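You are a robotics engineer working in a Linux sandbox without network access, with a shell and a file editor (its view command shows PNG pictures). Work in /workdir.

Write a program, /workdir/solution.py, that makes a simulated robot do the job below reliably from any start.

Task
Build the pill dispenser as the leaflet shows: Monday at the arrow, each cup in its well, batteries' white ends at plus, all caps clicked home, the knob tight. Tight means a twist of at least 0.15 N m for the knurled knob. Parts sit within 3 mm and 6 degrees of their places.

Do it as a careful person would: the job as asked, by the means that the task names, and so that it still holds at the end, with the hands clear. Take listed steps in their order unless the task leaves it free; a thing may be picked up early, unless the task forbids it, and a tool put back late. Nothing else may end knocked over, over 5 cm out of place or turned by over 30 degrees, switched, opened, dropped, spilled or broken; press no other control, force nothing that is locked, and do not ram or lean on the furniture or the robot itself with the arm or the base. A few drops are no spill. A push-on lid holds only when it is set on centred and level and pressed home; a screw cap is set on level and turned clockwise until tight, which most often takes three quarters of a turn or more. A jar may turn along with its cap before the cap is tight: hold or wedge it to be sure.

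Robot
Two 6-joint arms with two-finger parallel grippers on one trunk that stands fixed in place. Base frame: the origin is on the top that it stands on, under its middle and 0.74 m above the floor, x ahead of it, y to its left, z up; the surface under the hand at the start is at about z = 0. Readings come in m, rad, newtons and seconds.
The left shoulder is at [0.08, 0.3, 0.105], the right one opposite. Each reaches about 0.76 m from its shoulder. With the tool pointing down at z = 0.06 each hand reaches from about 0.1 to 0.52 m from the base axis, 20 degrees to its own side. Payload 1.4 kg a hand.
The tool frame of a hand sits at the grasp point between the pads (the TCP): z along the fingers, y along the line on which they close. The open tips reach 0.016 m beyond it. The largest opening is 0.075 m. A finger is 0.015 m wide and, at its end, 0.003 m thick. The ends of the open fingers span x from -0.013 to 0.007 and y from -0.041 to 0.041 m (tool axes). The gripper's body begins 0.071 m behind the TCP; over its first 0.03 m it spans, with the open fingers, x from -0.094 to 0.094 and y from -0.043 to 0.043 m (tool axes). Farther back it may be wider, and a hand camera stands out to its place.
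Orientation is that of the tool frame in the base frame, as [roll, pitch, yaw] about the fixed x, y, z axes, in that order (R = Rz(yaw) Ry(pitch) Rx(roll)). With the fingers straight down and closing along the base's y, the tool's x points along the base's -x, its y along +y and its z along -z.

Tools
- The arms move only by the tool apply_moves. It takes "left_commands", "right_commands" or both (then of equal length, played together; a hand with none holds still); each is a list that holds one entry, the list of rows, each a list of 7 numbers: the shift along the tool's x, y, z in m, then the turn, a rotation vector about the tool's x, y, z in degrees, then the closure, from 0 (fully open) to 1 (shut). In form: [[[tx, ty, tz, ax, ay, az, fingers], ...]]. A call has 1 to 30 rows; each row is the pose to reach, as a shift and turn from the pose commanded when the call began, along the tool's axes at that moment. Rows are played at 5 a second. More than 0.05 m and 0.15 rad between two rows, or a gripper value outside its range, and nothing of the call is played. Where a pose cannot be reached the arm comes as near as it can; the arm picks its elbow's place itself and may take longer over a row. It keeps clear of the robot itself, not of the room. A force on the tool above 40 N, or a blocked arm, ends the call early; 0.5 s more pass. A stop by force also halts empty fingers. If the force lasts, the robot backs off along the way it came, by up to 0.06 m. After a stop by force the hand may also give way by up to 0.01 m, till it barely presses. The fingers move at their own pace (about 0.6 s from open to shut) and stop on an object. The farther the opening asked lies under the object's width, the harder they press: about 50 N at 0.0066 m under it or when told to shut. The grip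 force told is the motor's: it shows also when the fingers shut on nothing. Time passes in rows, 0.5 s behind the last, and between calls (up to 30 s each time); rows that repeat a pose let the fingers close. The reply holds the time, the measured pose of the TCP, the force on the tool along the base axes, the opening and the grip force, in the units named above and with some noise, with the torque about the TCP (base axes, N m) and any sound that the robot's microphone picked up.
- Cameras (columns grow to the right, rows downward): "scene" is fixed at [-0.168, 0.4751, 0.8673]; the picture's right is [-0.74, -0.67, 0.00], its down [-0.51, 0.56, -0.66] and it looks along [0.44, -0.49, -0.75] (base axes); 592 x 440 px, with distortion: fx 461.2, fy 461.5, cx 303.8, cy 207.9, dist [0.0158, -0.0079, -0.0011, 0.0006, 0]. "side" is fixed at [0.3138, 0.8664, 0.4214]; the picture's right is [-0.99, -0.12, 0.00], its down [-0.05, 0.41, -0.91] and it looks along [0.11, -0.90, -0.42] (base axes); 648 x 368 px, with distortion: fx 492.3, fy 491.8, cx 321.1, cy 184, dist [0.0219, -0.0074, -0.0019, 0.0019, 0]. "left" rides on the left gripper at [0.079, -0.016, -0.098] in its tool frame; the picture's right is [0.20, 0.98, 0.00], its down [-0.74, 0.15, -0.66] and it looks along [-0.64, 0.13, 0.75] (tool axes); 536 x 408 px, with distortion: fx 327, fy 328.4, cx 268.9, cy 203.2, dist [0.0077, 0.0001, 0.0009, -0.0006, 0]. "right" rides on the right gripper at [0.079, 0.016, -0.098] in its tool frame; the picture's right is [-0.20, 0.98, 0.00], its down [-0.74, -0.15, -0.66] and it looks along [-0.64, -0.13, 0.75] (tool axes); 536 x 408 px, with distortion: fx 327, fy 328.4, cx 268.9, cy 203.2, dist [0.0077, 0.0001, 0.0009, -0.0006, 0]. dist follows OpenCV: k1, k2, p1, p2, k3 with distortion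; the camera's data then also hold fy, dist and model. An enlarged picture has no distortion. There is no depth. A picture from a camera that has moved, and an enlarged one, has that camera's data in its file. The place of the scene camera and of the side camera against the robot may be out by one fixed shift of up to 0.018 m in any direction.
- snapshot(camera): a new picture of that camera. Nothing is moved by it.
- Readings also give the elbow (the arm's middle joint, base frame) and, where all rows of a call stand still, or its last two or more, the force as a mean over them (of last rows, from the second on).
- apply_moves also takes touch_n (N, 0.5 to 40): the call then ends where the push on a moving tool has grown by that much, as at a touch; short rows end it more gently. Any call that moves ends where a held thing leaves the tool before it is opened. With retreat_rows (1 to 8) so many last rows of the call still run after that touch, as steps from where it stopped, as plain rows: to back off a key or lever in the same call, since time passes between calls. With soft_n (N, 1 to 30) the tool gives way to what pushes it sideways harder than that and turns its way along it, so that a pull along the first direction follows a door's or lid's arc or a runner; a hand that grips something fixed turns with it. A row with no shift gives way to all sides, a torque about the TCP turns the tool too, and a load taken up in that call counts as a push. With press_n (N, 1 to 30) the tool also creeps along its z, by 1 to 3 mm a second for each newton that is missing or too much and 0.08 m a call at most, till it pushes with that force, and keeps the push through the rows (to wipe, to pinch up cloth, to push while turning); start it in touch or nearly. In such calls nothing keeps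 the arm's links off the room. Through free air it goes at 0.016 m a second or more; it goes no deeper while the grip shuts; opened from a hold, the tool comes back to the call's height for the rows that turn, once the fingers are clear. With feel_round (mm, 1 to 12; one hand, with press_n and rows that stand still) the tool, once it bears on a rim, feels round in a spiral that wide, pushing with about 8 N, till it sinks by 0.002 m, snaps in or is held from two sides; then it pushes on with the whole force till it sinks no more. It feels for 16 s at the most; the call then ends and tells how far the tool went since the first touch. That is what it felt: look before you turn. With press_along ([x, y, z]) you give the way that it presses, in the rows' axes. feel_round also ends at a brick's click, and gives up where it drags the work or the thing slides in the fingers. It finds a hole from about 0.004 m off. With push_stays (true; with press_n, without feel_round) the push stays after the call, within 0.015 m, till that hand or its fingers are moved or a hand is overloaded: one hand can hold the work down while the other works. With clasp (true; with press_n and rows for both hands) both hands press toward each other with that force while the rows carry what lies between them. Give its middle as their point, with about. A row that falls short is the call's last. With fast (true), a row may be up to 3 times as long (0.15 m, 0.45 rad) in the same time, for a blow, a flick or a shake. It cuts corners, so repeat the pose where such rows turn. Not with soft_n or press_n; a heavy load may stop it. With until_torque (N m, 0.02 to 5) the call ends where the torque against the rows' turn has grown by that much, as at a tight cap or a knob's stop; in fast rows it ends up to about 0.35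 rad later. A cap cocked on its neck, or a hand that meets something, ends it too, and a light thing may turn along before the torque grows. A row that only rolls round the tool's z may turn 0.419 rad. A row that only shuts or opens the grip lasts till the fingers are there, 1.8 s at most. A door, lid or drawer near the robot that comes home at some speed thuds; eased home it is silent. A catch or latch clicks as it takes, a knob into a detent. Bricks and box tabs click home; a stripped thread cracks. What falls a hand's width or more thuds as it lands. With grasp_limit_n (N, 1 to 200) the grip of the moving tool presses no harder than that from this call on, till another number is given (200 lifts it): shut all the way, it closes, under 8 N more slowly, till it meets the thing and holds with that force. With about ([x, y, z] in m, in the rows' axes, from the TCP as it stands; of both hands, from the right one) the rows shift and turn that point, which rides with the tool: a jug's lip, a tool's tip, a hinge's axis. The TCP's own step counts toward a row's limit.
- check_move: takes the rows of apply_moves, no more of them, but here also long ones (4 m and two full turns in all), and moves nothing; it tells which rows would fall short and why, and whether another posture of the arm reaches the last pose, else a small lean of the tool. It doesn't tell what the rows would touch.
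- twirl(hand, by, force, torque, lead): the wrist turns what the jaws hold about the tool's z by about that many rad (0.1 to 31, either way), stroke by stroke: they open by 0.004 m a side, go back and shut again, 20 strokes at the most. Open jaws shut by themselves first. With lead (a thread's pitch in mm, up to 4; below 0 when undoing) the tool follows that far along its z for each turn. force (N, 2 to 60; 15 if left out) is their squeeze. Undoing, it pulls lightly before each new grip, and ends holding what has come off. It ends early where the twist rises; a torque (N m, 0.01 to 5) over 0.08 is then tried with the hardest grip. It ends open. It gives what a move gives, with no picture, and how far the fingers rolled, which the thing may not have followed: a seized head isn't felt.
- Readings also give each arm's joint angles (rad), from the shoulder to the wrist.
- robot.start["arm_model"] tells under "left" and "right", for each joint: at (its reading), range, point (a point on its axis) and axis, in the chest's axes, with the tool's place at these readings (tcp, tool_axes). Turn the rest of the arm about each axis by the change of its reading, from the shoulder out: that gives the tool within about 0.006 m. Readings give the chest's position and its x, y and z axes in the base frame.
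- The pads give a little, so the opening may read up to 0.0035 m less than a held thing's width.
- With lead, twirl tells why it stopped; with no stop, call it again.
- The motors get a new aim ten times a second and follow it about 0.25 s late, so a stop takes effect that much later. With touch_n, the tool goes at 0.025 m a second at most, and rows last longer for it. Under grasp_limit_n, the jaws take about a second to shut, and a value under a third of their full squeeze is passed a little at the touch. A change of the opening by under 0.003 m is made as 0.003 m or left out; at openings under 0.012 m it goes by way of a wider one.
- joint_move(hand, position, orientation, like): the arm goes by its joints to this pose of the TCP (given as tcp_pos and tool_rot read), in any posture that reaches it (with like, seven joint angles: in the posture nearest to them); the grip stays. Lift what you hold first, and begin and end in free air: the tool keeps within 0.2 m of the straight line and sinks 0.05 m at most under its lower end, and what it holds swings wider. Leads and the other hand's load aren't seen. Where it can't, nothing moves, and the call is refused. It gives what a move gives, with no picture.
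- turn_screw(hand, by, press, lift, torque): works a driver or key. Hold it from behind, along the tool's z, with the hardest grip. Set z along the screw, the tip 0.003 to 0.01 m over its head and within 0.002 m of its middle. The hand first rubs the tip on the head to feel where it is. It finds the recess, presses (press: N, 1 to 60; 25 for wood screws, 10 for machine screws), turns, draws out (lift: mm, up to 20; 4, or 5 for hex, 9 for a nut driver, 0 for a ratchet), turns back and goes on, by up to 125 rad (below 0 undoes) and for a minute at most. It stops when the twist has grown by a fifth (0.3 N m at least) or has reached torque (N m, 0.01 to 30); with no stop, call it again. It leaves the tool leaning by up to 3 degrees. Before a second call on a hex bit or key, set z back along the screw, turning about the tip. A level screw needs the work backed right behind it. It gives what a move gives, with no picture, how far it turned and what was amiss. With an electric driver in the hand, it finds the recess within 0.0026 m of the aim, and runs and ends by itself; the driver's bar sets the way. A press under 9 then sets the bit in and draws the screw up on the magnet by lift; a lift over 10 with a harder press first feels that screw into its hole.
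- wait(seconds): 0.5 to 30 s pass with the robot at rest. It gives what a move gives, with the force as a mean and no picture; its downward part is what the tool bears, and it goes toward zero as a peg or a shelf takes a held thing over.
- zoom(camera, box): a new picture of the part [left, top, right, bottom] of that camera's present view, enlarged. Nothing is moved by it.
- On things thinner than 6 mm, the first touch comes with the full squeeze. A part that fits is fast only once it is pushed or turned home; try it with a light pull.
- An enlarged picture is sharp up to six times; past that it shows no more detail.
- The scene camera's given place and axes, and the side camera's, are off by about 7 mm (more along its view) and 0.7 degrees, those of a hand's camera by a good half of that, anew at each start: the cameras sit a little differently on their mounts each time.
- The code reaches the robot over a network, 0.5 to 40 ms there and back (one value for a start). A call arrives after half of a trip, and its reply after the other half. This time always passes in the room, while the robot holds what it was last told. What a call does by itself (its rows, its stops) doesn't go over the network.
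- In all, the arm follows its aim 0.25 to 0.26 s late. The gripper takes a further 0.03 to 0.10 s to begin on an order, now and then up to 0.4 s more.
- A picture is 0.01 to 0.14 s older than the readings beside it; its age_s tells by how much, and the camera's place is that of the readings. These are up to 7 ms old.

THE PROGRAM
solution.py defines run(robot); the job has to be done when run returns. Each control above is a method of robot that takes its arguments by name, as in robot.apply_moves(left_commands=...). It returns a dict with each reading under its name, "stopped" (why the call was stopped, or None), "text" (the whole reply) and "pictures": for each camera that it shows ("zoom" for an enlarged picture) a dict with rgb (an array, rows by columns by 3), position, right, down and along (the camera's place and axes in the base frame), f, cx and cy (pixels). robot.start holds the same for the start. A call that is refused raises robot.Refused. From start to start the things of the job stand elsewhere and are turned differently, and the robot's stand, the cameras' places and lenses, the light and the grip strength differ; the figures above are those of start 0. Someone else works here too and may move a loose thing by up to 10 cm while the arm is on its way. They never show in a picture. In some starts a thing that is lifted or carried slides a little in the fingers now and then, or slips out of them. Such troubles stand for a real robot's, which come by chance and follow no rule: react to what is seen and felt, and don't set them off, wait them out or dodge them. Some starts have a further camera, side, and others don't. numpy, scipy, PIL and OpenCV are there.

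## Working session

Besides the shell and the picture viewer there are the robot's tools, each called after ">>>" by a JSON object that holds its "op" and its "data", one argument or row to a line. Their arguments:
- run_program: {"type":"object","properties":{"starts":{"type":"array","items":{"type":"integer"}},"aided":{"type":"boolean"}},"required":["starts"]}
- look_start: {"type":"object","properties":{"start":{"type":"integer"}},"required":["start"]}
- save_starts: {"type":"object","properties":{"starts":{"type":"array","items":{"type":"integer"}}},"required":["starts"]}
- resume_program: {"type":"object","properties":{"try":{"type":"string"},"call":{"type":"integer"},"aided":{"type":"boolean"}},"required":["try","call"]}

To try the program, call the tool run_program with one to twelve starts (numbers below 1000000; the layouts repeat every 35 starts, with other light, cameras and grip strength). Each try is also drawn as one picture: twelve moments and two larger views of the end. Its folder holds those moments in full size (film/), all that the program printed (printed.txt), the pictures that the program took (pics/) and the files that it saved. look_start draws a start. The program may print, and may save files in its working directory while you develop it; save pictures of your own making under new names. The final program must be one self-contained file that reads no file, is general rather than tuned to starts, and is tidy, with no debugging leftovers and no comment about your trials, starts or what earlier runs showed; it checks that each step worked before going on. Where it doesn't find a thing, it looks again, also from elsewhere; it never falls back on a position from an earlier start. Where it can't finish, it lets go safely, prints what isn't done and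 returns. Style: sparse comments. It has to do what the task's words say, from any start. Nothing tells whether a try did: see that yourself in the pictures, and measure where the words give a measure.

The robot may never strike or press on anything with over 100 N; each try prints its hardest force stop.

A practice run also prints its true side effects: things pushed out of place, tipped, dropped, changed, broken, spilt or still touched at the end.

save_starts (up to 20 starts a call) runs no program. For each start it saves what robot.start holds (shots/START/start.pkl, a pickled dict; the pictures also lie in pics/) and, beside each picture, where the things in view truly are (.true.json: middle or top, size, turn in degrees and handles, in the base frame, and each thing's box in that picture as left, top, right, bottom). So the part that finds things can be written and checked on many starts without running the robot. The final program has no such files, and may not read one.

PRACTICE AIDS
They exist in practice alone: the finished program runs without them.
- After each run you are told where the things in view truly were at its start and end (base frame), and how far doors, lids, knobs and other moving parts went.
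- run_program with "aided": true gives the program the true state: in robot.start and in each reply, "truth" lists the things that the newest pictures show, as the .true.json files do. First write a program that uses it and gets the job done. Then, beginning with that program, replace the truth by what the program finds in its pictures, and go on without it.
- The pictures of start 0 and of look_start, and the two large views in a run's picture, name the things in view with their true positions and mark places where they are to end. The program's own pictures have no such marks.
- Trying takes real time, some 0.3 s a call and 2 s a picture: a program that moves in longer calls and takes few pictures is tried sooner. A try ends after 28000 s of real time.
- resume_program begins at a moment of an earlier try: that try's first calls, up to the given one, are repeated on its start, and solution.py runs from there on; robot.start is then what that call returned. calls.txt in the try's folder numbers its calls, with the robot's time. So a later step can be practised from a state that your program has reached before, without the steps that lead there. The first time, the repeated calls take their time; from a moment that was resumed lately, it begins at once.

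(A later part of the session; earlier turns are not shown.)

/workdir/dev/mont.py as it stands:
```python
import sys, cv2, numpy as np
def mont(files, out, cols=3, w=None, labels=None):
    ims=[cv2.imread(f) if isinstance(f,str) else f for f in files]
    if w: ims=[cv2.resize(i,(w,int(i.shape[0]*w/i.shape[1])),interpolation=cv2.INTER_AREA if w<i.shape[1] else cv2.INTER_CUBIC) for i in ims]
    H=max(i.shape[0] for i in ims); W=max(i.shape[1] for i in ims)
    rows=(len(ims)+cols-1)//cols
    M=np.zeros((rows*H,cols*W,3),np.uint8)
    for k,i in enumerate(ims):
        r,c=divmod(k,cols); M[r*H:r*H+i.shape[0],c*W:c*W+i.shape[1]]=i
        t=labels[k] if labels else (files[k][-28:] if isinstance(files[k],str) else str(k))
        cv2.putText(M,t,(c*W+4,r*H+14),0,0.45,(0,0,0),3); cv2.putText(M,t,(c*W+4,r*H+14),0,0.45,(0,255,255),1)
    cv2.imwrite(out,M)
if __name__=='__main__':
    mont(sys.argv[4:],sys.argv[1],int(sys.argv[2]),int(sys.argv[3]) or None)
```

```bash
cd /workdir && cat src/80_job.py
```

```text
# ---------------------------------------------------------------- the job

TIGHT = 0.25
PITCH = 1.25 * MM
TRIES = 14


class Handler(Searcher):
    """Picks parts up and puts them down."""

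    def __init__(self, robot):
        super().__init__(robot)
        self.aimed = None  # the arm that is at work and the pose that it makes for

    def lower(self, arm, T, heights, free=False):
        """Steps down through these heights above T; tells whether it got through them untouched."""
        for height in heights:
            short = arm.glide(shift(z=height) @ T, free=free)
            if free and short[2] < -5 * MM and not arm.cut_short:
                short = arm.glide(shift(z=height - 2 * MM) @ T, free=True) + 2 * MM
            if arm.cut_short or short[2] < (-5 if free else -3.2) * MM:
                return False
        return True

    def approach(self, arm, T, height):
        """Comes down through free air to that height above T."""
        start = (arm.pose - T)[2, 3] - height
        steps = np.r_[np.arange(start, 0.018, -0.025), [step for step in (0.009, 0.004) if step < start - MM], 0] + height
        if not self.lower(arm, T, steps, free=True):
            raise Trouble('something is in the way')

    @staticmethod
    def centre(arm, T, heights, tolerance):
        """Sinks in small steps, which keep the joints from sticking, till the tool is right over T."""
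        for height in heights:
            miss = norm(arm.glide(shift(z=height) @ T, free=True)[:2])
            if miss < tolerance:
                break
        if miss > 4 * MM:
            raise Trouble("the hand doesn't get to its place")

    def rise(self, arm, least):
        """Goes straight up or, where the arm can't, lifts its shoulder."""
        try:
            arm.glide(self.above(arm, arm.pose, least, arm.gap))
        except NoWay:
            arm.play(arm.rows_to(arm.q - [0, least / norm((arm.pose[:3, 3] - arm.foot)[:2]), 0, 0, 0, 0]))

    def sight_part(self, arm, part, mm, height):
        """Looks at a part that is to be gripped; returns its pose as this arm has to reckon with it."""
        thing = self.base if part.home else part.carrier or part
        guess = shift(z=height) @ thing.pose
        view = arm.view(thing.hull(guess, 3 * mm * MM + 4 * MM))
        degrees = 0.01 if not thing.turns else 1 if part is self.cover else mm
        fit = self.refit(arm, [view], thing, guess, mm, degrees, min(mm, 3))
        if fit.count < 20:
            raise Trouble(f'the {thing.name} is hidden')
        if fit.score < 0.28:
            raise Lost(thing)
        thing.place = levelled(fit.T, thing.place[2, 3])
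        part.overturned = thing is self.knob and self.shows_bore(view, fit.T)
        if part.carrier and self.refit(arm, [view], part, fit.T @ shift(z=STAND), 2, 0.01).score < 0.18:
            part.place, part.carrier = thing.place, None
            raise Lost(part)
        return shift(z=(fit.T - thing.place)[2, 3]) @ part.pose

    @staticmethod
    def shut(arm, part, width, slack=2.5 * MM):
        arm.play([arm.q])
        arm.set_gap(0, grasp_limit_n=part.squeeze)
        if abs(arm.gap - width + 1.2 * MM) > slack:
            raise Trouble('missed the ' + part.name)

    @staticmethod
    def squared(part, pose, hand):
        """The pose that a part takes when the pads have turned it to face them."""
        axis, pinch = hand[:3, 1], shift(*apply(hand, PINCH))
        sides = np.r_[pose[:3, :2].T, -pose[:3, :2].T] if part.ways else unit(axis[None] * [1, 1, 0])
        turn = np.cross(sides[(sides @ axis).argmax()], axis)
        return nudged(pinch, np.r_[0, 0, 0, unit(turn) * np.arcsin(norm(turn))]) @ inv(pinch) @ pose

    def grasp(self, arm, part, makeshift=None):
        G, gap, width = makeshift or (grasps(part)[arm.choice[1:]], opening(part), part.width)
        self.aimed = arm, part.pose @ G
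        self.travel(arm, self.above(arm, part.pose @ G, HOVER, gap), gap)
        pose = self.sight_part(arm, part, 6, 0)
        if part.overturned and not makeshift:
            raise Trouble(f'the {part.name} lies upside down')
        self.approach(arm, pose @ G, min(part.height - part.tip, 0.016) + 0.004)
        pose = self.sight_part(arm, part, 2.1, (pose - part.pose)[2, 3])
        self.approach(arm, pose @ G, 1.5 * MM)
        self.centre(arm, pose @ G, np.array([1, 0.5, 0]) * MM, 1 * MM)
        self.shut(arm, part, width, (5 if makeshift else 2.5) * MM)
        view = arm.view(part.hull(pose, 0.02 if makeshift else 0.008))
        if makeshift:
            pose = self.squared(part, pose, view.hand)
        pose = shift(*-(inv(view.hand) @ pose)[1, 3] * view.hand[:3, 1]) @ pose
        degrees = 0.01 if not part.turns else 0.7 if part is self.cover else 2
        flimsy = part is self.washer
        fit = self.refit(arm, [view], part, pose, 2.1 if makeshift or flimsy else 0.3, degrees, 0.3, 3 if flimsy else 0.1)
        arm.load, arm.grip = part, inv(view.hand) @ fit.T
        if part.carrier:
            part.place, part.carrier = part.pose, None

    def put_down(self, arm, pose):
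        part, T = arm.load, pose @ inv(arm.grip)
        self.travel(arm, self.above(arm, T, HOVER, arm.gap))
        self.sight_grip(arm, arm.view(part.hull(arm.pose @ arm.grip, 0.012)))
        T = pose @ inv(arm.grip)
        self.approach(arm, T, 0.01)
        self.lower(arm, T, np.arange(7.5, -13, -2.5) * MM)
        part.place = levelled(arm.pose @ arm.grip)
        self.let_go(arm, 22 * MM)

    @staticmethod
    def release(arm, spare):
        arm.play([arm.q])
        arm.load = None
        arm.set_gap(min(arm.gap + 1 * MM + spare, OPEN))

    def let_go(self, arm, spare):
        self.release(arm, spare)
        self.rise(arm, HOVER)

    def roll_over(self, part):
        """Rights a round part in two swings, between which it stands on its rim between the open fingers."""
        arm, swing = self.swing_move(part)
        arm.choice = None
        self.grasp(arm, part, (swing[0], opening(part), part.width))
        for on_rim in (False, True):
            path = flat(*apply(arm.pose, PINCH)[:2], yaw_of(part.pose)) @ swing
            if on_rim:
                arm.follow(shift(z=3 * MM) @ path[::-1])
                self.shut(arm, part, part.width, 5 * MM)
            arm.follow(shift(z=0.015) @ path)
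            self.lower(arm, path[-1], np.arange(12, -4, -2.5) * MM)
            self.release(arm, 14 * MM)
        part.overturned = False
        self.rise(arm, HOVER)

    def take_anyhow(self, part):
        """Takes a part, or keeps it, in a grip that only does for moving it to a better place."""
        arm = self.holder(part)
        if not arm:
            arm, *makeshift = self.makeshift_move(part)
            self.grasp(arm, part, makeshift)
        arm.choice = None
        self.rise(arm, HOVER)

    def fetch(self, part):
        """Takes a part in a grip that also does for its seat; returns the arm and the part's place on its host."""
        for _ in range(5):
            arm = self.holder(part)
            if arm and arm.choice is None:
                self.put_down(arm, self.resting_place(arm))
            if part is self.cover and not self.holder(part):
                self.inspect(part)
            if part is self.washer and not (part.carrier or self.holder(part)):
                part.tip = -1.5 * MM  # off its stand, it is pinched with the fingertips on what it lies on
            try:
                if part.overturned:
                    self.roll_over(part)
                arm, target, final = self.next_move(part)
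            except NoWay:
                if part is self.washer:
                    raise
                self.take_anyhow(part)
                continue
            if arm.load is None:
                self.grasp(arm, part)
                self.rise(arm, HOVER)
            if final:
                return arm, target
            self.put_down(arm, target)
        raise Trouble('no grip brings the ' + part.name + ' to its seat')

    def back_off(self):
        """Lifts both hands clear of what they were at."""
        for arm in self.arms:
            if arm.load and arm.load.home:
                arm.load = None
            if self.headroom(arm, arm.q) < 0:
                arm.play([arm.q], None if arm.load or arm.gap < 5 * MM else min(arm.gap + 8 * MM, OPEN))
                self.rise(arm, HOVER)


class Job(Handler):
    """Puts the parts together."""

    def sight_host(self, arm, views, host, guess, mm):
        """Fits what a part is built onto; returns its pose as this arm has to reckon with it."""
        fit = self.refit(arm, views, host, guess, mm, 1.5 if host is self.base else 3, 3 if mm > 2 else 1)
        if fit.count < 40 or mm <= 1 and fit.score < 0.25:
            return guess
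        if fit.score < 0.25:
            raise Lost(self.base)
        if host is not self.base:
            play = (4.5 if host is not self.cover else 1) * DEG
            host.place = host.seat @ flat(0, 0, np.clip(yaw_of(inv(self.base.pose) @ fit.T), -play, play))
        self.base.place = levelled(fit.T if host is self.base else fit.T @ inv(host.place))
        return fit.T

    def sight_seat(self, arm, target, seat, mm):
        """Looks at the held part and its host; returns the seat's pose."""
        part = arm.load
        both = np.r_[part.hull(seat, 0.02), part.hull(arm.pose @ arm.grip, 0.005)]
        views = [arm.view()] + ([arm.view(both)] if part.radius < 0.05 else [])
        self.sight_grip(arm, views[-1])
        return self.sight_host(arm, views, part.host, levelled(seat, seat[2, 3]) @ inv(target), mm) @ target

    def insert(self, arm, target):
        """Brings the held part down into its seat; returns the seat's pose."""
        part = arm.load
        seat = part.host.pose @ target
        self.aimed = arm, self.raised(part, seat) @ grasps(part)[arm.choice[1:]]
        self.travel(arm, self.above(arm, seat @ inv(arm.grip), self.lift_over(part), arm.gap))
        seat, clicks, pushes = self.sight_seat(arm, target, seat, 4), arm.clicks, 0
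        # What a single camera misjudges most is distance, so later tries go mainly farther and nearer.
        for aside in np.array([(0, 0), (0, 0), (-1.8, 0), (1.8, 0), (-3.5, 0), (0, 1.8), (0, -1.8), (3.5, 0)]) * MM:
            self.approach(arm, seat @ inv(arm.grip), part.entry + 0.004)
            seat = self.sight_seat(arm, target, seat, 1.5)
            T = shift(*aside @ unit(arm.pose[:2, :2].T)) @ seat @ inv(arm.grip)
            self.centre(arm, T, np.array([3, 2.5, 2, 1.5]) * MM + part.entry, 0.55 * MM)
            self.lower(arm, T, np.arange(part.entry - 1 * MM, part.proud - 7 * MM, -2.5 * MM))
            if part is self.cover and self.height_over(arm, seat) < 9 * MM:
                self.wiggle(arm, seat)
            if self.is_seated(arm, seat):
                seat = self.sight_seat(arm, target, seat, 1)
            if self.is_seated(arm, seat):
                if not part.snaps or self.snap(arm, clicks):
                    return seat
                pushes += 1
            arm.glide(shift(z=part.entry + 0.012) @ T)
            if pushes == 3:
                break
        arm.choice = None
        raise InVain(f"the {part.name} doesn't go in")

    def wiggle(self, arm, seat):
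        """Turns the held part to and fro under a light push, so that its tab drops between the keys."""
        for turns in ((0, 4), (4, -4), (-4, 0)):
            height = self.height_over(arm, seat) - 1 * MM
            arm.follow(seat @ flat(0, 0, np.linspace(*turns, 9) * DEG, height) @ inv(arm.grip), force=4)

    def turn_wheel(self, arm, target, seat):
        """Turns the wheel in its play, by the cup held in its well, till Monday is at the arrow; returns the cup's pose."""
        slack = 1.3
        for _ in range(3):
            turn = yaw_of(self.wheel.place)
            if abs(turn) < 1.5 * DEG:
                break
            seats = seat @ inv(target) @ flat(0, 0, np.sign(turn) * np.array([1, 0, -1, -slack, 0]) * DEG - turn) @ target
            arm.follow(shift(z=MM) @ seats @ inv(arm.grip))
            seat = self.sight_seat(arm, target, seats[-1], 1)
            if turn * yaw_of(self.wheel.place) > 0:
                slack += 0.8
        return seat

    @staticmethod
    def height_over(arm, seat):
        return (inv(seat) @ arm.pose @ arm.grip)[2, 3]

    def is_seated(self, arm, seat):
        part, off = arm.load, (inv(seat) @ arm.pose @ arm.grip)[:3, 3]
        return norm(off[:2]) < 4.5 * MM and -6 * MM < off[2] < part.proud + (3.5 if part.snaps else 2.5) * MM

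    @staticmethod
    def snap(arm, clicks):
        """Pushes ever harder till the arm has heard more than so many clicks."""
        for force in (12, 18, 25, 32):
            arm.push(force)
            if arm.clicks > clicks:
                return True
        return False

    def shows_at(self, arm, view, part, pose, least):
        fit = self.refit(arm, [view], part, pose, 1.5, 2 if part.turns else 0.01, 1.5)
        return fit.score > least and norm(between(pose, fit.T)[:3]) < 4.5 * MM

    def is_there(self, part):
        """Whether a fresh look shows a part at its place on the base."""
        place = inv(self.base.pose) @ part.pose
        arm, view = self.look_at(part)
        return self.shows_at(arm, view, part, self.sight_host(arm, [view], self.base, self.base.pose, 4) @ place, 0.3)

    def stays(self, arm, part, seat):
        """Whether a part that was let go is seen in its seat, by this hand or in a second look."""
        return self.shows_at(arm, arm.view(part.hull(seat, 0.02)), part, seat, 0.4) or self.is_there(part)

    def look_in_seat(self, part):
        """Looks for a part that was lost over its seat. All but the washer are taken out again, to be set in properly."""
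        seat = part.host.pose @ part.seat @ shift(z=0 if part is self.washer else part.proud)
        if part.place is not None and norm((part.place - seat)[:2, 3]) < 0.03:
            part.place = seat
            if self.is_there(part):
                self.lost.discard(part)
                if part is self.washer:
                    part.place, part.home = part.seat, True

    def is_keyed(self):
        """Whether the cover is seen turned as the keys on the base want it."""
        arm, view = self.look_at(self.cover)
        seat = self.sight_host(arm, [view], self.base, self.base.pose, 4) @ self.cover.seat
        return abs(yaw_of(inv(seat) @ self.turn_cover(arm, view, seat).T)) < 6 * DEG

    def set_in(self, part):
        self.locate(part.carrier or part)
        arm, target = self.fetch(part)
        seat = self.insert(arm, target)
        if part.host is self.wheel:
            seat = self.turn_wheel(arm, target, seat)
        part.place, part.home = target, True
        if part is self.knob:
            part.place = target @ shift(z=part.proud)
            return
        self.let_go(arm, 8 * MM)
        if not part.snaps and not self.stays(arm, part, seat):
            part.place, part.home = levelled(seat), False
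            raise Lost(part)

    def fit_in(self, part):
        self.locate(self.base)
        if part in self.lost:
            self.look_in_seat(part)
        if not part.home:
            self.set_in(part)
        if part is self.cover and not self.is_keyed():
            part.place, part.home = part.pose, False
            raise Trouble("the cover's tab is not between its keys")

    def tighten(self, knob):
        """Turns the knob home stroke by stroke, about the stud whatever the tool's tilt, till it twice resists."""
        arm = self.holder(knob)
        if not arm:
            self.locate(self.base)
            costs = self.seat_costs(knob)
            choice = np.unravel_index(costs.argmin(), costs.shape)
            arm = self.arms[choice[0]]
            arm.choice = choice
            self.give_way(arm)
            self.grasp(arm, knob)
        gap, held = opening(knob, 12 * MM), arm.pose @ arm.grip
        proud, turns = (knob.place - knob.seat)[2, 3], np.arange(-12, 13) * 0.12
        poses = levelled(held, held[2, 3] - proud) @ flat(0, 0, turns) @ inv(arm.grip)
        fine = np.isfinite(self.effort(arm, shift(z=proud) @ poses, 0.02, gap, self.obstacles()))
        low, high = 13 - np.argmin(np.r_[fine[12::-1], False]), 11 + np.argmin(np.r_[fine[12:], False])
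        poses, stroke, stops = poses[min(low, 10):max(high, 14) + 1], poses[min(low, 10):12], 0
        for _ in range(70):
            before = arm.pose
            arm.follow(shift(z=proud) @ stroke[::-1], force=3, until_torque=TIGHT)
            proud = max(proud - PITCH * abs(yaw_of(arm.pose @ inv(before))) / (2 * np.pi), 0)
            knob.place, stops = knob.seat @ shift(z=proud), stops + 1 if arm.stopped else 0
            if stops == 2:
                self.let_go(arm, 12 * MM)
                return
            at = abs(yaw_of(poses @ inv(arm.pose))).argmin()
            arm.play([arm.q])
            arm.set_gap(gap)
            arm.follow(shift(z=proud) @ poses[[*range(at, len(poses)), -1]], free=True)
            self.shut(arm, knob, knob.width)
            stroke = poses[:-1]
        raise Trouble("the knob doesn't get tight")

    def persist(self, step, *parts):
        """Does a step, and where it fails tries again from fresh looks; returns the last trouble if all tries fail."""
        troubles = []
        for arm in self.arms:
            arm.shunned = []
        while len(troubles) < TRIES and sum(isinstance(trouble, InVain) for trouble in troubles) < 4:
            try:
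                if troubles:
                    self.recover(troubles[-1], regrip=len(troubles) % 3 == 0)
                self.aimed = None
                return step(*parts)
            except (Trouble, self.robot.Refused, ValueError, IndexError) as error:
                troubles.append(error)
        return troubles[-1]

    def recover(self, trouble, regrip):
        if isinstance(trouble, Lost):
            self.lost.add(trouble.part)
        elif self.aimed:
            self.aimed[0].shunned.append((self.aimed[1], 0.5))
        self.back_off()
        for arm in self.arms:
            if regrip:
                arm.choice = None

    def steps(self):
        """What is to be done, as (words, method, parts)."""
        yield 'find the parts', self.survey, ()
        for part in self.parts:
            yield 'fit the ' + part.name, self.fit_in, (part,)
            if part is self.knob:
                yield 'tighten the knob', self.tighten, (part,)

    def stand_down(self):
        """Puts down what is still held and takes the hands away."""
        self.back_off()
        for arm in self.arms:
            if arm.load:
                self.give_way(arm)
                self.put_down(arm, self.resting_place(arm))
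        for arm in self.arms:
            self.give_way(arm)


def run(robot):
    job = Job(robot)
    steps = list(job.steps())
    for number, (_, step, parts) in enumerate(steps):
        if trouble := job.persist(step, *parts):
            print(f'Gave up, as {trouble}. Not done:', ', '.join(words for words, _, _ in steps[number:]))
            break
    if trouble := job.persist(job.stand_down):
        print(f'The hands are not clear, as {trouble}.')
```

```bash
cd /workdir && ls runs/045_start178/pics | awk -F_ '$1+0>=322 && $1+0<=412' | grep png | sort -n | tr '\n' ' '; python dev/mont.py v/m178.png 5 330 $(ls runs/045_start178/pics | awk -F_ '$1+0>=325 && $1+0<=402' | grep png | sort -n | sed 's#^#runs/045_start178/pics/#' | tail -25)
```

```text
332_zoom.png 341_zoom.png 356_zoom.png 362_zoom.png 363_zoom.png 377_zoom.png 378_zoom.png 393_zoom.png 394_zoom.png 
```

```bash
cd /workdir && cat src/30_parts.py src/60_plan.py
```

```text
# ---------------------------------------------------------------- the parts (mm, from the middle of each one's foot)

WOOD, WHITE, GREY, DARK, SOOT, BLACK = (170, 115, 62), (235, 232, 222), (78, 78, 80), (50, 46, 44), (35, 32, 30), (0, 0, 0)
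RED, GREEN, BLUE, ORANGE = (220, 45, 38), (52, 110, 64), (40, 92, 113), (214, 89, 12)
SILVER, STEEL, STONE, PILLS = (205, 205, 200), (150, 140, 125), (145, 140, 133), (215, 200, 185)
DAYS = {'Monday': (225, 56, 38), 'Tuesday': (228, 133, 35), 'Wednesday': (205, 168, 22), 'Thursday': (75, 180, 65),
        'Friday': (45, 156, 144), 'Saturday': (40, 68, 150), 'Sunday': (150, 70, 163)}
WELLS = {day: rz(2 * np.pi * k / 7)[:2, 0] * -56.1 for k, day in enumerate(DAYS)}
DECK = 28
STAND = 12 * MM


def base_model():
    top = lambda height: (DECK, DECK + height)
    solids = [disc(92, (0, DECK), WHITE, fillet=3, edges='s'),
              box((-172, 0), (-77.8, 77.8), (0, DECK), WHITE, fillet=3, edges='s'),
              box((-161, -111), (9.6, 62.4), top(2.1), DARK, edges='sf'),
              box((-165.4, -148.6), (-64.9, -15.1), top(0.2), (180, 188, 140)),
              Solid(top(0.2), RED, [(-106.5, -9), (-117.9, 1.7), (-117.9, -19.7)]),
              box((-125.7, -117.9), (-12.7, -5.3), top(0.2), RED),
              disc(10.3, top(6.1), GREY, at=(-122, -50), edges='sf'),
              disc(2.7, top(12.9), WHITE, at=(-122, -50), fillet=2, edges='s'),
              disc(19.9, top(1.4), (120, 118, 115), edges='sf'),
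              block((0, 0), (13.8, 13.8), top(19.2), GREY, edges='sf'),
              disc(4, (DECK, 85), (205, 195, 175), edges=''),
              disc(4, (85, 99.5), GREY, fillet=1, edges='se')]
    solids += [block((-136, y), (50, 2.5), top(14.5), GREY, edges='sf') for y in (8.4, 63.6)]
    solids += [block((-95.1, y), (11.7, 5.7), top(7.1), GREY, edges='sf') for y in (-13.8, 13.8)]
    solids += [block((x, y), (2.8, 5.5), top(9.1), (110, 105, 102), edges='s')
               for x in (-159.6, -141.4, -130.6, -112.4) for y in (17, 55)]
    return solids


def wheel_model():
    solids = [disc(80, (0, 4.2), WHITE, edges='s'), disc(15.2, (4.2, 30), WHITE, edges='s'),
              block((0, 0), (14.8, 14.8), (29.9, 30.05), DARK, edges='sf')]
    return solids + [disc(18.7, (4.2, 13.2), DAYS[day], bore=16.6, at=at, edges='sf') for day, at in WELLS.items()]


def window_and_tab():
    solids = [box((-99.5, -86.5), (-9.5, 9.5), (0, 6.2), RED, edges='sf')]
    for s in (-19.65, 19.65):
        solids += [block((-55.8, s), (41.6, 2.3), (44.5, 48.3), WHITE, edges='s'),
                   block((-55.8 + s, 0), (2.3, 37), (44.5, 48.3), WHITE, edges='s')]
    return solids


def cover_model():
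    return [disc(87, (41.3, 44.8), SILVER, bore=85.3, fillet=0.6, edges='sf'),
            disc(87, (0, 3.7), SILVER, bore=85.3, fillet=0.6, edges='sf'),
            disc(14.7, (42, 58), WHITE, fillet=0.4, edges='sce'), disc(4.7, (57.9, 58.05), (120, 110, 100), edges='sf'),
            disc(86.5, (0, 44.5), None, edges=''), *window_and_tab()]


def finger_model(gap):
    """The faces of the fingers that the hand's camera sees, in the tool frame."""
    solids, inner = [], gap / MM / 2
    back = ry(-2.6 * DEG) @ np.array([[0, 0, 1], [1, 0, 0], [0, 1, 0]])
    for s in (1, -1):
        solids.append(Solid(sorted((-s * inner, -s * (inner + 1))), BLACK, [(5.1, 16), (-5, 16), (-35.4, -25), (7.3, -25)],
                            R=rx(np.pi / 2), edges='sf'))
        for (z0, t0), (z1, t1) in (((0, 3.2), (-27.7, 7.2)), ((-27.7, 7.2), (-56, 17.7))):
            outline = [(s * inner, z0), (s * inner, z1), (s * (inner + t1), z1), (s * (inner + t0), z0)][::s]
            solids.append(Solid((-1, 0), BLACK, outline, at=(5.1, 0, 16), R=back, edges='sf'))
    return solids


UPTURNED_BORE = [disc(5.5, (18.6, 18.75), BLACK, edges='sfe')]  # the knob's, when it lies upside down
LEAFLET = [Solid((-213.4, 213.4), WHITE, [(0, 2.7), (190, 0), (156, 264)], R=rx(np.pi / 2), edges='sf')]
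BENCH = LEAFLET + [box((195, 400), (-900, 1500), (0, 900), None), box((-520, 400), (-900, -550), (0, 900), None),
                   box((-180, 0), (503, 660), (0, 45), None), disc(58, (0, 40), None, at=(-270, 575)),
                   box((-350, 0), (645, 1500), (0, 70), None), box((-10, 400), (645, 1500), (0, 300), None)]
POLE = [disc(62, (0, 70), None, at=(-10, 0)), disc(32, (0, 900), None, at=(-10, 0))]
FEET = [solid for y in (-300, 300) for solid in (block((60, y), (76, 204), (0, 4), None),
                                                 disc(48, (0, 145), None, at=(60, y)))]
MOUNTINGS = POLE + FEET
# Where the robot's own guard against touching itself may begin to hold the arms back
BERTH = [solid for y in (-300, 300) for solid in (block((60, y), (116, 244), (0, 34), None),
                                                  disc(70, (0, 168), None, at=(60, y)))]


class Part:
    """A thing of the job, with how it is gripped and where it belongs.

    width, tip, squeeze: the grip's width, the fingertips' height on the part and the grip's force.
    length: how long the sides are on which it is gripped.
    ways: the number of yaws that the grip may have (0: any); turns: the same for the part in its seat.
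    seat: its place on its host; entry: how far above that it first meets the host;
    proud: how far above it the part may come to rest before it is pushed or screwed home.
    patch: the colour, radius and middle of a round patch by which it is spotted; mottle: how uneven that colour is.
    """

    def __init__(self, name, solids, patch, width=0.0, tip=0.0, squeeze=25.0, ways=0, turns=0, host=None, seat=(0, 0, 0),
                 entry=0.0, proud=0.0, snaps=False, mottle=None, length=None):
        self.name, self.solids, self.host, self.snaps, self.mottle = name, solids, host, snaps, mottle
        self.patch = patch[0], patch[1] * MM, np.multiply(patch[2], MM)
        self.width, self.tip, self.squeeze, self.ways, self.turns = width * MM, tip * MM, squeeze, ways, turns
        self.length = (length or width) * MM
        self.seat, self.entry, self.proud = shift(*np.multiply(seat, MM)), entry * MM, proud * MM
        self.corners = np.concatenate([apply(solid.T, solid.corners) for solid in solids])
        self.radius, self.height = norm(self.corners[:, :2]).max(), self.corners[:, 2].max()
        self.balls = self.filling()
        self.place = None  # its pose on the table, or on its host once it is home
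        self.home = self.overturned = False
        self.carrier = None  # the stand that it lies on

    @property
    def pose(self):
        if self.carrier:
            return None if self.carrier.place is None else self.carrier.place @ shift(z=STAND)
        if self.home:
            return None if self.host.pose is None else self.host.pose @ self.place
        return self.place

    def on(self, *parts):
        """Whether it is one of these, or built onto one."""
        return self in parts or self.carrier in parts or self.home and self.host.on(*parts)

    def filling(self):
        """Balls (x, y, z, radius) that fill the part, for keeping it clear of things."""
        sides = ConvexHull(self.corners[:, :2]).equations
        r = min(max(self.height / 2, 5 * MM), 14 * MM)
        a = np.arange(-8, 9) * 1.3 * r
        balls = vector(*np.meshgrid(a, a, np.unique([r, max(self.height - r, r)])), r).reshape(-1, 4)
        return balls[(balls[:, :2] @ sides[:, :2].T + sides[:, 2]).max(1) < -0.3 * r]

    def hull(self, T, margin):
        return apply(T, np.concatenate([self.corners + step for step in np.r_[EYE, -EYE] * margin]))


def washer_stand():
    solids = [block((0, 0), (40, 40), (0, 4), SOOT, fillet=1, edges='sf'), disc(7.5, (4, 12), SOOT, edges='')]
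    return Part('washer stand', solids, (DARK, 23, (0, 0, 4)), turns=4)


def leaflet_steps():
    """The base and the parts in the leaflet's order."""
    base = Part('base', base_model(), (WHITE, 100, (-30, 0, DECK)), turns=1)
    lying = dict(R=rx(np.pi / 2), at=(0, 0, 7), fillet=0.4, edges='sf')
    cell = [disc(7.2, (-25.1, 9), BLUE, **lying), disc(7.2, (9, 24.3), WHITE, **lying)]
    lens = [disc(14.35, (0, 15), ORANGE, edges='sf'), Dome((15, 24.5), ORANGE, radius=14.3)]
    hatch = [block((0, 0), (57, 64.3), (0, 20.75), STONE, fillet=0.45, edges='sfc')]
    parts = [Part('battery', cell, (BLUE, 12, (0, 8, 8)), 14, 2, 30, ways=2, turns=1, host=base, seat=(x, 36, DECK + 2.1),
                  entry=12.4, proud=5, snaps=True, mottle=0.3, length=49) for x in (-121.5, -150.5)]
    wheel = Part('cup wheel', wheel_model(), (WHITE, 80, (0, 0, 6)), 30.4, 12, 30, turns=1, host=base,
                 seat=(0, 0, DECK + 1.4), entry=17.8)
    parts += [Part('alarm lens', lens, (ORANGE, 16, (0, 0, 12)), 29, 3.5, host=base, seat=(-122, -50, DECK), entry=7,
                   proud=1, snaps=True, mottle=0.24),
              Part('battery hatch', hatch, (STONE, 36, (0, 0, 14)), 56.4, 6, ways=2, turns=2, host=base,
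                   seat=(-136, 36, DECK), entry=16, proud=3, snaps=True, length=64), wheel]
    for day in ('Wednesday', 'Tuesday', 'Monday', 'Sunday', 'Saturday', 'Friday', 'Thursday'):
        cup = [disc(15, (23, 32), DAYS[day], fillet=0.7, edges='sf'), disc(15, (0, 23), PILLS, fillet=3, edges='sf')]
        parts.append(Part(day + ' cup', cup, (DAYS[day], 16, (0, 0, 29)), 30, 16, 14, host=wheel, seat=(*WELLS[day], 4.2),
                          entry=9, mottle=0.11 if day == 'Wednesday' else 0.38))
    cover = Part('cover', cover_model(), (WHITE, 16, (0, 0, 54)), 29.4, 46.5, 35, turns=1, host=base, seat=(0, 0, DECK),
                 entry=29.5)
    lid = [block((0, 0), (41.8, 41.8), (6, 9), GREEN, fillet=0.8, edges='sfc'),
           block((0, 0), (36, 36), (0, 6), np.multiply(GREEN, 0.3), edges=''),
           block((0, 0), (13.4, 13.4), (9, 23), GREEN, fillet=1, edges='s')]
    washer = [disc(12.72, (-0.2, 2), STEEL, bore=4.82, fillet=0.45, edges='sfce')]
    parts += [cover,
              Part('washer', washer, (STEEL, 13, (0, 0, 2)), 25.4, -5, host=base, seat=(0, 0, DECK + 58), entry=13.5, proud=7),
              Part('knob', [disc(16.35, (0, 18.7), GREEN, fillet=1, edges='sf')], (GREEN, 18, (0, 0, 12)), 34, 5, host=base,
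                   seat=(0, 0, DECK + 60), entry=11.5, proud=7, mottle=0.28),
              Part('window lid', lid, (GREEN, 24, (0, 0, 10)), 13.4, 11, 30, ways=4, turns=4, host=cover,
                   seat=(-55.8, 0, 42.3), entry=6, snaps=True, mottle=0.2)]
    return base, parts


# ---------------------------------------------------------------- planning

YAWS = np.arange(36) * 10 * DEG
TILTS = np.array([-36, -28, -20, -10, 0, 6, 12, 20, 28, 36, 44, 52]) * DEG
PINCH = np.array([0, 0, 0.011])  # where the pads meet a part, in the tool frame
SWINGS = shift(z=0.011) @ tool((0, 0, 0), YAWS[:, None], np.linspace(44, -32, 13) * DEG) @ shift(*-PINCH)
MARGIN = 0.02
HOVER = 0.045
SPINDLE = 0.1


def grasps(part):
    """Poses of the tool on a part, by yaw and tilt."""
    G = tool((0, 0, 0), YAWS[:, None], TILTS)
    height = part.tip + 5 * MM + 3 * MM * abs(np.sin(TILTS))
    return shift(z=height) @ G @ shift(*-PINCH)


def opening(part, spare=22 * MM):
    return min(part.width + (min(spare, 11 * MM) if part.carrier else spare), OPEN)


def makeshift_grasps(part):
    """Yields grips that only do for moving a part: poses of the tool, their costs, the opening and the width held."""
    sides = [(90, part.width, part.length), (0, part.length, part.width)] if part.ways else [(0, part.width, part.width)]
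    for (side, width, length), skew in itertools.product(sides, (0, -10, 10, -20, 20, -40, 40) if part.ways else (0,)):
        slope, reach = np.tan(abs(skew) * DEG), length / 2 - 8 * MM
        gap = width * np.hypot(1, slope) + 12 * MM * slope + 11 * MM
        if gap > OPEN + MM or width / 2 * slope > length / 2 - 2 * MM:
            continue
        yaws = side * DEG + np.array([0, np.pi]) if part.ways else YAWS
        offsets = (0, -reach, reach) if part.length > part.width and reach > 0 else (0,)
        leans = np.array([0, -1, 1]) * min(15 * DEG, 9 * MM / gap) * (part.radius < 0.06)
        yaw, offset, tilt, lean = (a.ravel() for a in np.meshgrid(yaws, offsets, TILTS, leans))
        height = np.maximum(part.tip, (gap / 2 + 3 * MM) * abs(lean)) + 5 * MM + 3 * MM * abs(np.sin(tilt))
        G = flat(0, 0, yaw, height) @ tool(vector(offset, 0, 0), skew * DEG, tilt) @ frame(rx(lean)) @ shift(*-PINCH)
        yield G, 0.4 * slope + 8 * abs(offset) + abs(lean) + tilt ** 2, min(gap, OPEN), width


class Planner:
    """Knows where things are, and finds grips, views and ways that keep clear of them."""

    def __init__(self, robot):
        self.robot = robot
        self.arms = left, right = Arm(robot, 'left'), Arm(robot, 'right')
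        left.other, right.other = right, left
        self.base, self.parts = leaflet_steps()
        self.wheel, self.cover, self.washer, self.knob = self.parts[4], *self.parts[-4:-1]
        self.stand = self.washer.carrier = washer_stand()
        self.bench, self.room = None, MOUNTINGS
        self.random = np.random.default_rng(0)

    def holder(self, part):
        return next((arm for arm in self.arms if arm.load is part), None)

    def things(self, without=()):
        """The solids of all that is known to stand on the table."""
        left_out = [*without, *(arm.load for arm in self.arms if arm.load)]
        known = [p for p in [self.base, self.stand, *self.parts] if p.pose is not None and not p.on(*left_out)]
        return [solid for part in known for solid in placed(part.solids, part.pose)]

    def whole(self, part):
        """The solids of a part and of all that is on it. Edges under the cover are too faint to go by."""
        if part is self.washer.carrier:
            return part.solids + placed(self.washer.solids, shift(z=STAND))
        solids = part.solids + [s for p in self.parts if p.home and p.host is part for s in placed(self.whole(p), p.place)]
        if part is self.wheel and self.cover.home:
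            solids = placed(solids, np.eye(4))
            for solid in solids:
                solid.edges = ''
        return solids

    def obstacles(self, without=()):
        return self.room + self.things(without)

    def headroom(self, arm, q):
        """How far the hand and its load are above the heights at which moved things might stand."""
        centres, radii = arm.balls(q, OPEN, self.load_balls(arm))
        spindle = 0 if self.base.place is None else norm((centres - self.base.pose[:3, 3])[..., :2]) - radii
        return (centres[..., 2] - radii - np.clip(SPINDLE + 0.11 - spindle, 0.06, SPINDLE + 0.005)).min(-1)

    def clearance(self, arm, q, gap, solids, load=None, other=None, berth=0.022):
        """The least distance of an arm and its load from the solids, itself and the other arm."""
        centres, radii = arm.balls(q, gap, load)
        least = distance_to(solids, centres, 0.09) - radii
        limbs = len(radii) - len(LIMBS)
        least[..., limbs] = 1
< truncated lines 257-271 >
...oal])
        clear = partial(self.clearance, arm, gap=gap, solids=self.obstacles() + BERTH, load=self.load_balls(arm))
        end_poses, end_room, end_height = arm.pose_at(ends), clear(ends), self.headroom(arm, ends)

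        def passable(a, b):
            q = arm.rows_to(b, a, step=0.015)
            away = arm.pose_at(q)[:, None, :3, 3] - end_poses[:, :3, 3]
            high = self.headroom(arm, q) >= np.minimum((end_height + 0.7 * norm(away[..., :2])).min(1) - 0.012, 0)
            return (high.all() and np.isfinite(arm.reluctance(arm.pose_at(q[norm(away[:, 0]) > 0.02]))).all()
                    and (clear(q) >= np.minimum((end_room + 0.2 * norm(away)).min(1), MARGIN) - 3 * MM).all())

        if passable(*ends):
            return [goal]
        lifts = np.array([[0, 0, 0, 0, 0, 0], [0, 0, -0.1, 0, 0, 0], [0, 0, -0.2, 0, 0, 0], [0, -0.1, -0.1, 0, 0, 0]])
        raised = arm.joints_for(shift(z=np.array([0, 0.02, 0.04, 0.07])[:, None]) @ end_poses)
        raised = (raised[..., None, :] + lifts).reshape(-1, 6)[2 * len(lifts):]
        folded = vector(np.linspace(ends[0, 0], goal[0], 3)[:, None], [-0.2, -0.55], [1.7, 1.9], 1.35, np.pi / 2, 0)
        for boldness in (0.3, 0.6, 1.0, 1.4, 1.8):
            share = np.clip(self.random.uniform(-0.4, 1.4, (500, 1)), 0, 1)
            q = ends[0] + share * (goal - ends[0]) + self.random.normal(0, boldness, (500, 6)) * [0.15, 0.3, 0.3, 0.25, 0.06, 0.3]
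            q = np.r_[raised, folded.reshape(-1, 6), q]
            q = q[(arm.room(q) > 0.04) & (skeleton(arm.side, q)[1][:, 2, 2] < -0.5)]
            nodes = np.r_[ends, q[(clear(q) > 0.75 * MARGIN) & (self.headroom(arm, q) > 0)][:70]]
            lengths = norm((nodes[:, None] - nodes) * [1, 1, 1, 0.8, 0.8, 0.3]) + 0.1
            lengths[0, 1] = lengths[1, 0] = np.inf
            tried = set()
            for _ in range(150):
                before = shortest_path(lengths, indices=0, return_predecessors=True)[1]
                way = [1]
                while way[-1] > 0:
                    way.append(before[way[-1]])
                if way[-1] < 0:
                    break
                for a, b in zip(way, way[1:]):
                    if (a, b) not in tried and not passable(nodes[b], nodes[a]):
                        lengths[a, b] = lengths[b, a] = np.inf
                        break
                    tried.add((a, b))
                else:
                    return nodes[way[-2::-1]]
        raise NoWay('no clear way')

    def above(self, arm, T, least, gap):
        """The lowest pose over T, at least that far up, that has headroom; else the best that the arm reaches."""
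        heights = least + np.arange(-4, 12) * 0.008
        poses = shift(z=heights) @ T
        q = arm.joints_for(poses)
        fine = (arm.room(q) > 0.03) & np.isfinite(arm.reluctance(poses))
        if not fine.any():
            raise NoWay('out of reach')
        heights, poses, q = heights[fine], poses[fine], q[fine]
        clear = self.clearance(arm, q, gap, self.obstacles() + BERTH, self.load_balls(arm))
        merit = 10 * np.minimum(heights, least) + 4 * np.minimum(clear, 0.004) + np.minimum(self.headroom(arm, q), 0.004)
        return poses[merit.argmax()]

    def travel(self, arm, T, gap=None):
        for _ in range(5):
            corners = [arm.aim, *self.route(arm, arm.joints_for(T), max(arm.gap, gap or 0))]
            rows = np.concatenate([[*arm.rows_to(b, a), b] for a, b in zip(corners, corners[1:])])
            checked = rows[np.unique(np.linspace(0, len(rows) - 1, 30).round().astype(int))]
            refused = [row for row in arm.refusals(checked, gap) if row >= min(2, len(checked) - 1)]
            if not refused:
                arm.play(rows, gap)
                if arm.cut_short:
                    raise Trouble('stopped on the way')
                return arm.catch_up(corners[-2])
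            barred = arm.pose_at(checked[refused[0]])
            if norm((barred - arm.pose)[:3, 3]) > 0.03 or not self.withdraw(arm):
                arm.shunned.append((barred, np.inf))
        raise NoWay('no way past the robot itself')

    def withdraw(self, arm):
        """Moves a cramped hand a little up and out from the robot, if there is room."""
        q = arm.joints_for(shift(*0.025 * (UP + unit((arm.pose[:3, 3] - arm.foot) * [1, 1, 0]))) @ arm.pose)
        free = arm.room(q) > 0.03 and self.clearance(arm, q, arm.gap, self.obstacles(), self.load_balls(arm)) > 0
        if free:
            arm.play(arm.rows_to(q))
        return free and not arm.cut_short

    def resting(self, arm):
        """The joint angles of an arm that is folded, and turned as far from the work as the room allows."""
        heading = arm.side * np.arange(0 if self.bench is None else 70, -21, -10) * DEG
        q = arm.joints_for(tool(arm.foot + vector(0.25 * np.cos(heading), 0.25 * np.sin(heading), 0.17), heading, 15 * DEG))
        return q[np.argmax(np.minimum(self.clearance(arm, q, OPEN, self.room, berth=-np.inf), 0.025))]

    def rest(self, arm):
        T = arm.pose_at(self.resting(arm))
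        if norm(between(arm.pose, T)[:3]) > 0.03:
            self.travel(arm, T)

    def give_way(self, arm):
        try:
            self.rest(arm.other)
        except NoWay:
            self.rest(arm)
            self.rest(arm.other)

    def effort(self, arm, T, lift, gap, solids, berth=0.022):
        """How awkward it is to come down from `lift` to each of the poses T; inf where the arm can't."""
        q = arm.joints_for(shift(z=np.array([0, 0.4, 1])[:, None] * lift) @ T.reshape(-1, 4, 4))
        room, cost = arm.room(q).min(0), np.full(q.shape[1], np.inf)
        ok = np.flatnonzero(room > 0.045)
        if len(ok):
            clear = self.clearance(arm, q[:, ok], gap, solids, None, self.resting(arm.other), berth).min(0)
            centres, radii = arm.balls(q[:, ok], gap)
            near = (distance_to(BERTH, centres, 0.08) - radii)[..., :-len(LIMBS)].min((0, 2))
            cramp = np.maximum(q[0, ok, 2] - 2.0, 0) + 25 * np.maximum(0.015 - near, 0)
            cost[ok] = np.where(clear > 0, 0.06 / room[ok] + 0.003 / (abs(clear) + 0.002) + cramp, np.inf)
        return cost.reshape(T.shape[:-2]) + arm.reluctance(T)

    def permits(self, arm, T, lift, gap):
        """Asks the robot whether it would come down to T and push there, also from a little nearer to itself."""
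        way = shift(z=np.array([1, 0.66, 0.33, 0]) * lift) @ T
        q, nearer = arm.joints_for(np.array([way, shift(*6 * MM * unit(arm.foot - T[:3, 3])) @ way]))
        rows = np.r_[np.linspace(arm.aim, q[0], 20), q[1:], q[-1:] + arm.give(q[-1], 3), nearer[::-1]]
        refused = [row for row in arm.refusals(rows, gap) if row >= 19]
        only_just = bool(refused) and refused[0] >= 24
        if not refused or only_just and arm.reluctance(T) > 0:
            return True
        arm.shunned.append((T, 0.7 if only_just else np.inf))
        return False

    def grip_costs(self, part, pose, lift, spare):
        """Costs by arm, yaw and tilt of holding the part at this pose."""
        costs = np.full((2, len(YAWS), len(TILTS)), np.inf)
        yaws = np.arange(9, 45, 36 // (part.ways or 36)) % 36
        T, solids = pose @ grasps(part)[yaws], self.obstacles([part])
        for k, arm in enumerate(self.arms):
            costs[k, yaws] = self.effort(arm, T, lift, opening(part, spare), solids) + 2.5 * (TILTS - 4 * DEG) ** 2
        return costs

    @staticmethod
    def lift_over(part):
        """How far above its seat a part has to come in."""
        threaded = not part.seat[:2, 3].any()
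        return SPINDLE + 0.014 - part.seat[2, 3] if threaded else HOVER

    @staticmethod
    def raised(part, pose):
        """That pose, so much higher that fingers which reach below the part are clear of what it lies on."""
        return pose @ shift(z=max(2 * MM - part.tip, 0))

    def seat_costs(self, part):
        costs = self.grip_costs(part, self.raised(part, part.host.pose @ part.seat), self.lift_over(part), 8 * MM)
        if part is self.cover:
            costs += 7 * np.maximum(TILTS - 24 * DEG, 0)  # the camera would see it nearly edge on
        return np.max([np.roll(costs, k, 1) for k in range(-3, 4)], 0) if part is self.knob else costs

    def free_spots(self, part):
        """Places on the table where the part can be put down for a new grip, the roomiest near its seat first."""
        spots = vector(*np.meshgrid(np.arange(0.12, 0.5, 0.025), np.arange(-0.6, 0.6, 0.025)), 0.006).reshape(-1, 3)
        room = distance_to(self.obstacles([part]) + BERTH, spots, part.radius + 0.06) - part.radius
        cost = norm(spots - part.host.pose[:3, 3]) + 0.5 * norm(spots - part.pose[:3, 3]) - 4 * room
        chosen = []
        for spot in spots[np.argsort(cost)][room[np.argsort(cost)] > 0.018]:
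            if all(norm(spot - earlier) > 0.06 for earlier in chosen):
                chosen.append(spot)
        return chosen[:16] or [part.pose[:3, 3]]

    def cheapest_move(self, part):
        """The arm, its grip and where the part goes: onto its seat if one grip will do, else onto a free spot."""
        holder = self.holder(part)
        if holder:
            taking = np.full((2, len(YAWS), len(TILTS)), np.inf)
            taking[holder.choice] = 0
        else:
            taking = self.grip_costs(part, self.raised(part, part.pose), HOVER, 22 * MM)
        placing = self.seat_costs(part)
        steps = np.arange(0, 36, 36 // (part.turns or 36))
        turned = np.array([np.roll(placing, -k, 1) for k in steps])
        total = taking + turned
        k, arm, yaw, tilt = np.unravel_index(total.argmin(), total.shape)
        best = total.min(), arm, yaw, tilt, part.seat @ flat(0, 0, YAWS[steps[k]]), True
        if best[0] > 2.6 and part is not self.washer:
            later = turned.min(0)
            turns = np.arange(0, 9 if part.ways == 4 else 36, 3 if part.ways else 36)
            for spot, turn in itertools.product(self.free_spots(part), turns):
                pose = flat(spot[0], spot[1], YAWS[turn])
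                there = self.grip_costs(part, pose, HOVER, 22 * MM)
                for k in range(1 if part.ways else 36):
                    rolled = np.roll(there, -k, 1)
                    total = taking + rolled + (rolled + later).min() + 1.0
                    if total.min() < best[0]:
                        best = (total.min(), *np.unravel_index(total.argmin(), total.shape), pose @ flat(0, 0, YAWS[k]), False)
        cost, *choice, target, final = best
        if not np.isfinite(cost):
            raise NoWay('no grip reaches the ' + part.name)
        return tuple(choice), target, final

    def next_move(self, part):
        """The cheapest move that the robot permits: the arm, where the part goes and whether that is its seat."""
        for _ in range(40):
            choice, target, final = self.cheapest_move(part)
            arm, G, gap = self.arms[choice[0]], grasps(part)[choice[1:]], opening(part)
            self.give_way(arm)
            end, lift = (self.raised(part, part.host.pose @ target), self.lift_over(part)) if final else (target, HOVER)
            if (arm.load or self.permits(arm, part.pose @ G, HOVER, gap)) and self.permits(arm, end @ G, lift, gap):
                arm.choice = choice
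                return arm, target, final
        raise NoWay('no grip reaches the ' + part.name)

    def makeshift_move(self, part):
        """The arm, the grip, its opening and its width for a part that lies too near the robot for a proper grip."""
        solids, options = [solid for solid in self.obstacles([part]) if solid not in FEET], []
        for arm, (G, costs, gap, width) in itertools.product(self.arms, makeshift_grasps(part)):
            costs = costs + self.effort(arm, part.pose @ G, 0.03, gap, solids, -0.01)
            options += [(cost, arm, pose, gap, width) for cost, pose in zip(costs, G) if np.isfinite(cost)]
        first = min(options, key=lambda option: option[0], default=[0, None])[1]
        for _, arm, G, gap, width in sorted(options, key=lambda option: (option[1] is not first, option[0]))[:400]:
            self.give_way(arm)
            if self.permits(arm, part.pose @ G, 0.03, gap):
                return arm, G, gap, width
        raise NoWay('no grip reaches the ' + part.name)

    def swing_costs(self, part, pose):
        """Costs by arm and yaw of swinging a round part over at this pose."""
        T, solids = pose @ SWINGS[:, ::3], self.obstacles([part])
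        return np.array([self.effort(arm, T, 0.03, opening(part), solids).sum(1) for arm in self.arms])

    def swing_move(self, part):
        """The arm, and the tool's poses on the part, for swinging it over where it lies."""
        costs = self.swing_costs(part, part.pose)
        for k, yaw in sorted(zip(*np.nonzero(np.isfinite(costs))), key=lambda choice: costs[choice]):
            self.give_way(self.arms[k])
            if all(self.permits(self.arms[k], part.pose @ SWINGS[yaw, end], 0.03, opening(part)) for end in (0, -1)):
                return self.arms[k], SWINGS[yaw]
        raise NoWay(f'no room to turn the {part.name} over')

    def resting_place(self, arm):
        """A pose on the table in which the arm can put its load down as it holds it."""
        part = arm.load
        spots = np.array(self.free_spots(part))
        poses = flat(spots[:, :1], spots[:, 1:2], YAWS)
        costs = self.effort(arm, poses @ inv(arm.grip), HOVER, opening(part), self.obstacles() + BERTH)
        costs += 0.05 * np.arange(len(spots))[:, None]
        if part.overturned:
            costs += [[self.swing_costs(part, pose).min()] for pose in poses[:, 0]]
        if not np.isfinite(costs).any():
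            raise NoWay('no place to put the ' + part.name + ' down')
        return poses[np.unravel_index(costs.argmin(), costs.shape)]

    def viewpoints(self, arm, point, distances, tilts=(-15, 0, 10, 20, 30), leans=(0,)):
        """Poses of the tool from which its camera looks at the point, and their costs."""
        yaw, tilt, lean, distance = (a.ravel() for a in np.meshgrid(np.arange(-100, 101, 20), tilts, leans, distances))
        T = tool((0, 0, 0), arm.heading(point) + yaw * DEG, tilt * DEG) @ frame(rx(lean * DEG))
        camera = T @ arm.mount()
        T[:, :3, 3] = point - camera[:, :3, 3] - distance[:, None] * (camera[:, :3, :3] @ unit(np.array([0, -0.3, 1])))
        q = arm.joints_for(T)
        keep = (arm.room(q) > 0.06) & (abs(q[:, 0]) < 1.9) & (T[:, 0, 3] > 0.06)
        T, q, distance = T[keep], q[keep], distance[keep]
        if not len(T):
            return T, distance
        keep = self.clearance(arm, q, OPEN, self.obstacles() + BERTH, self.load_balls(arm), self.resting(arm.other)) > MARGIN
        keep &= (self.headroom(arm, q) > 0) & np.isfinite(arm.reluctance(T))
        slant = 1 - unit(apply(T, arm.mount()[:3, 3]) - point)[:, 2]
        return T[keep], (5 * distance + 2 * slant + 0.05 / arm.room(q))[keep]
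```

```bash
cd /workdir && ls runs/045_start178/pics | grep png | sort -n | tr '\n' ' ' | cut -c1-2500; echo; grep -v check_move runs/045_start178/calls.txt | awk '$2>200 && $2<292' | grep zoom | tr '\n' ';'
```

```text
000_left.png 000_right.png 000_scene.png 000_side.png 001_zoom.png 009_zoom.png 010_zoom.png 015_zoom.png 026_zoom.png 030_zoom.png 035_zoom.png 039_zoom.png 043_zoom.png 048_zoom.png 052_zoom.png 056_zoom.png 061_zoom.png 065_zoom.png 070_zoom.png 071_zoom.png 076_zoom.png 087_zoom.png 091_zoom.png 096_zoom.png 100_zoom.png 105_zoom.png 109_zoom.png 118_zoom.png 123_zoom.png 128_zoom.png 132_zoom.png 137_zoom.png 142_zoom.png 147_zoom.png 152_zoom.png 156_zoom.png 161_zoom.png 166_zoom.png 172_zoom.png 184_zoom.png 196_zoom.png 203_zoom.png 204_zoom.png 215_zoom.png 216_zoom.png 236_zoom.png 237_zoom.png 253_zoom.png 264_zoom.png 276_zoom.png 283_zoom.png 284_zoom.png 295_zoom.png 296_zoom.png 315_zoom.png 316_zoom.png 332_zoom.png 341_zoom.png 356_zoom.png 362_zoom.png 363_zoom.png 377_zoom.png 378_zoom.png 393_zoom.png 394_zoom.png 414_zoom.png 427_zoom.png 439_zoom.png 443_zoom.png 450_zoom.png 454_zoom.png 459_zoom.png 463_zoom.png 467_zoom.png 471_zoom.png 479_zoom.png 486_zoom.png 492_zoom.png 497_zoom.png 501_zoom.png 505_zoom.png 511_zoom.png 515_zoom.png 519_zoom.png 524_zoom.png 528_zoom.png 532_zoom.png 536_zoom.png 540_zoom.png 548_zoom.png 552_zoom.png 559_zoom.png 563_zoom.png 567_zoom.png 572_zoom.png 576_zoom.png 580_zoom.png 584_zoom.png 588_zoom.png 593_zoom.png 597_zoom.png 601_zoom.png 605_zoom.png 610_zoom.png 614_zoom.png 618_zoom.png 622_zoom.png 627_zoom.png 631_zoom.png 638_zoom.png 642_zoom.png 651_zoom.png 655_zoom.png 659_zoom.png 663_zoom.png 667_zoom.png 672_zoom.png 681_zoom.png 691_zoom.png 695_zoom.png 699_zoom.png 706_zoom.png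 710_zoom.png 718_zoom.png 722_zoom.png 726_zoom.png 730_zoom.png 734_zoom.png 738_zoom.png 742_zoom.png 747_zoom.png 751_zoom.png 758_zoom.png 765_zoom.png 769_zoom.png 773_zoom.png 778_zoom.png 785_zoom.png 792_zoom.png 796_zoom.png 800_zoom.png 804_zoom.png 811_zoom.png 818_zoom.png 822_zoom.png 829_zoom.png 833_zoom.png 840_zoom.png 844_zoom.png 848_zoom.png 852_zoom.png 859_zoom.png 866_zoom.png 870_zoom.png 874_zoom.png 879_zoom.png 885_zoom.png 889_zoom.png 893_zoom.png 897_zoom.png 901_zoom.png 905_zoom.png 909_zoom.png 913_zoom.png 918_zoom.png 922_zoom.png 929_zoom.png 936_zoom.png 940_zoom.png 944_zoom.png 952_zoom.png 959_zoom.png 963_zoom.png 969_zoom.png 973_zoom.png 977_zoom.png 981_zoom.png 985_zoom.png 990_zoom.png 994_zoom.png 1003_zoom.png 1012_zoom.png 1018_zoom.png 1022_zoom.png 1026_zoom.png 1031_zoom.png 1035_zoom.png 1039_zoom.png 1043_zoom.png 1047_zoom.png 1051_zoom.png 1058

149 200.7 s zoom;160 204.8 s zoom;172 210.2 s zoom;178 216.6 s zoom;179 216.7 s zoom;190 221.2 s zoom;191 221.2 s zoom;210 228.0 s zoom;211 228.0 s zoom;226 241.3 s zoom;237 245.2 s zoom;249 250.8 s zoom;255 256.1 s zoom;256 256.1 s zoom;267 260.7 s zoom;268 260.7 s zoom;287 267.5 s zoom;288 267.5 s zoom;303 279.5 s zoom;312 282.6 s zoom;326 288.9 s zoom;
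```

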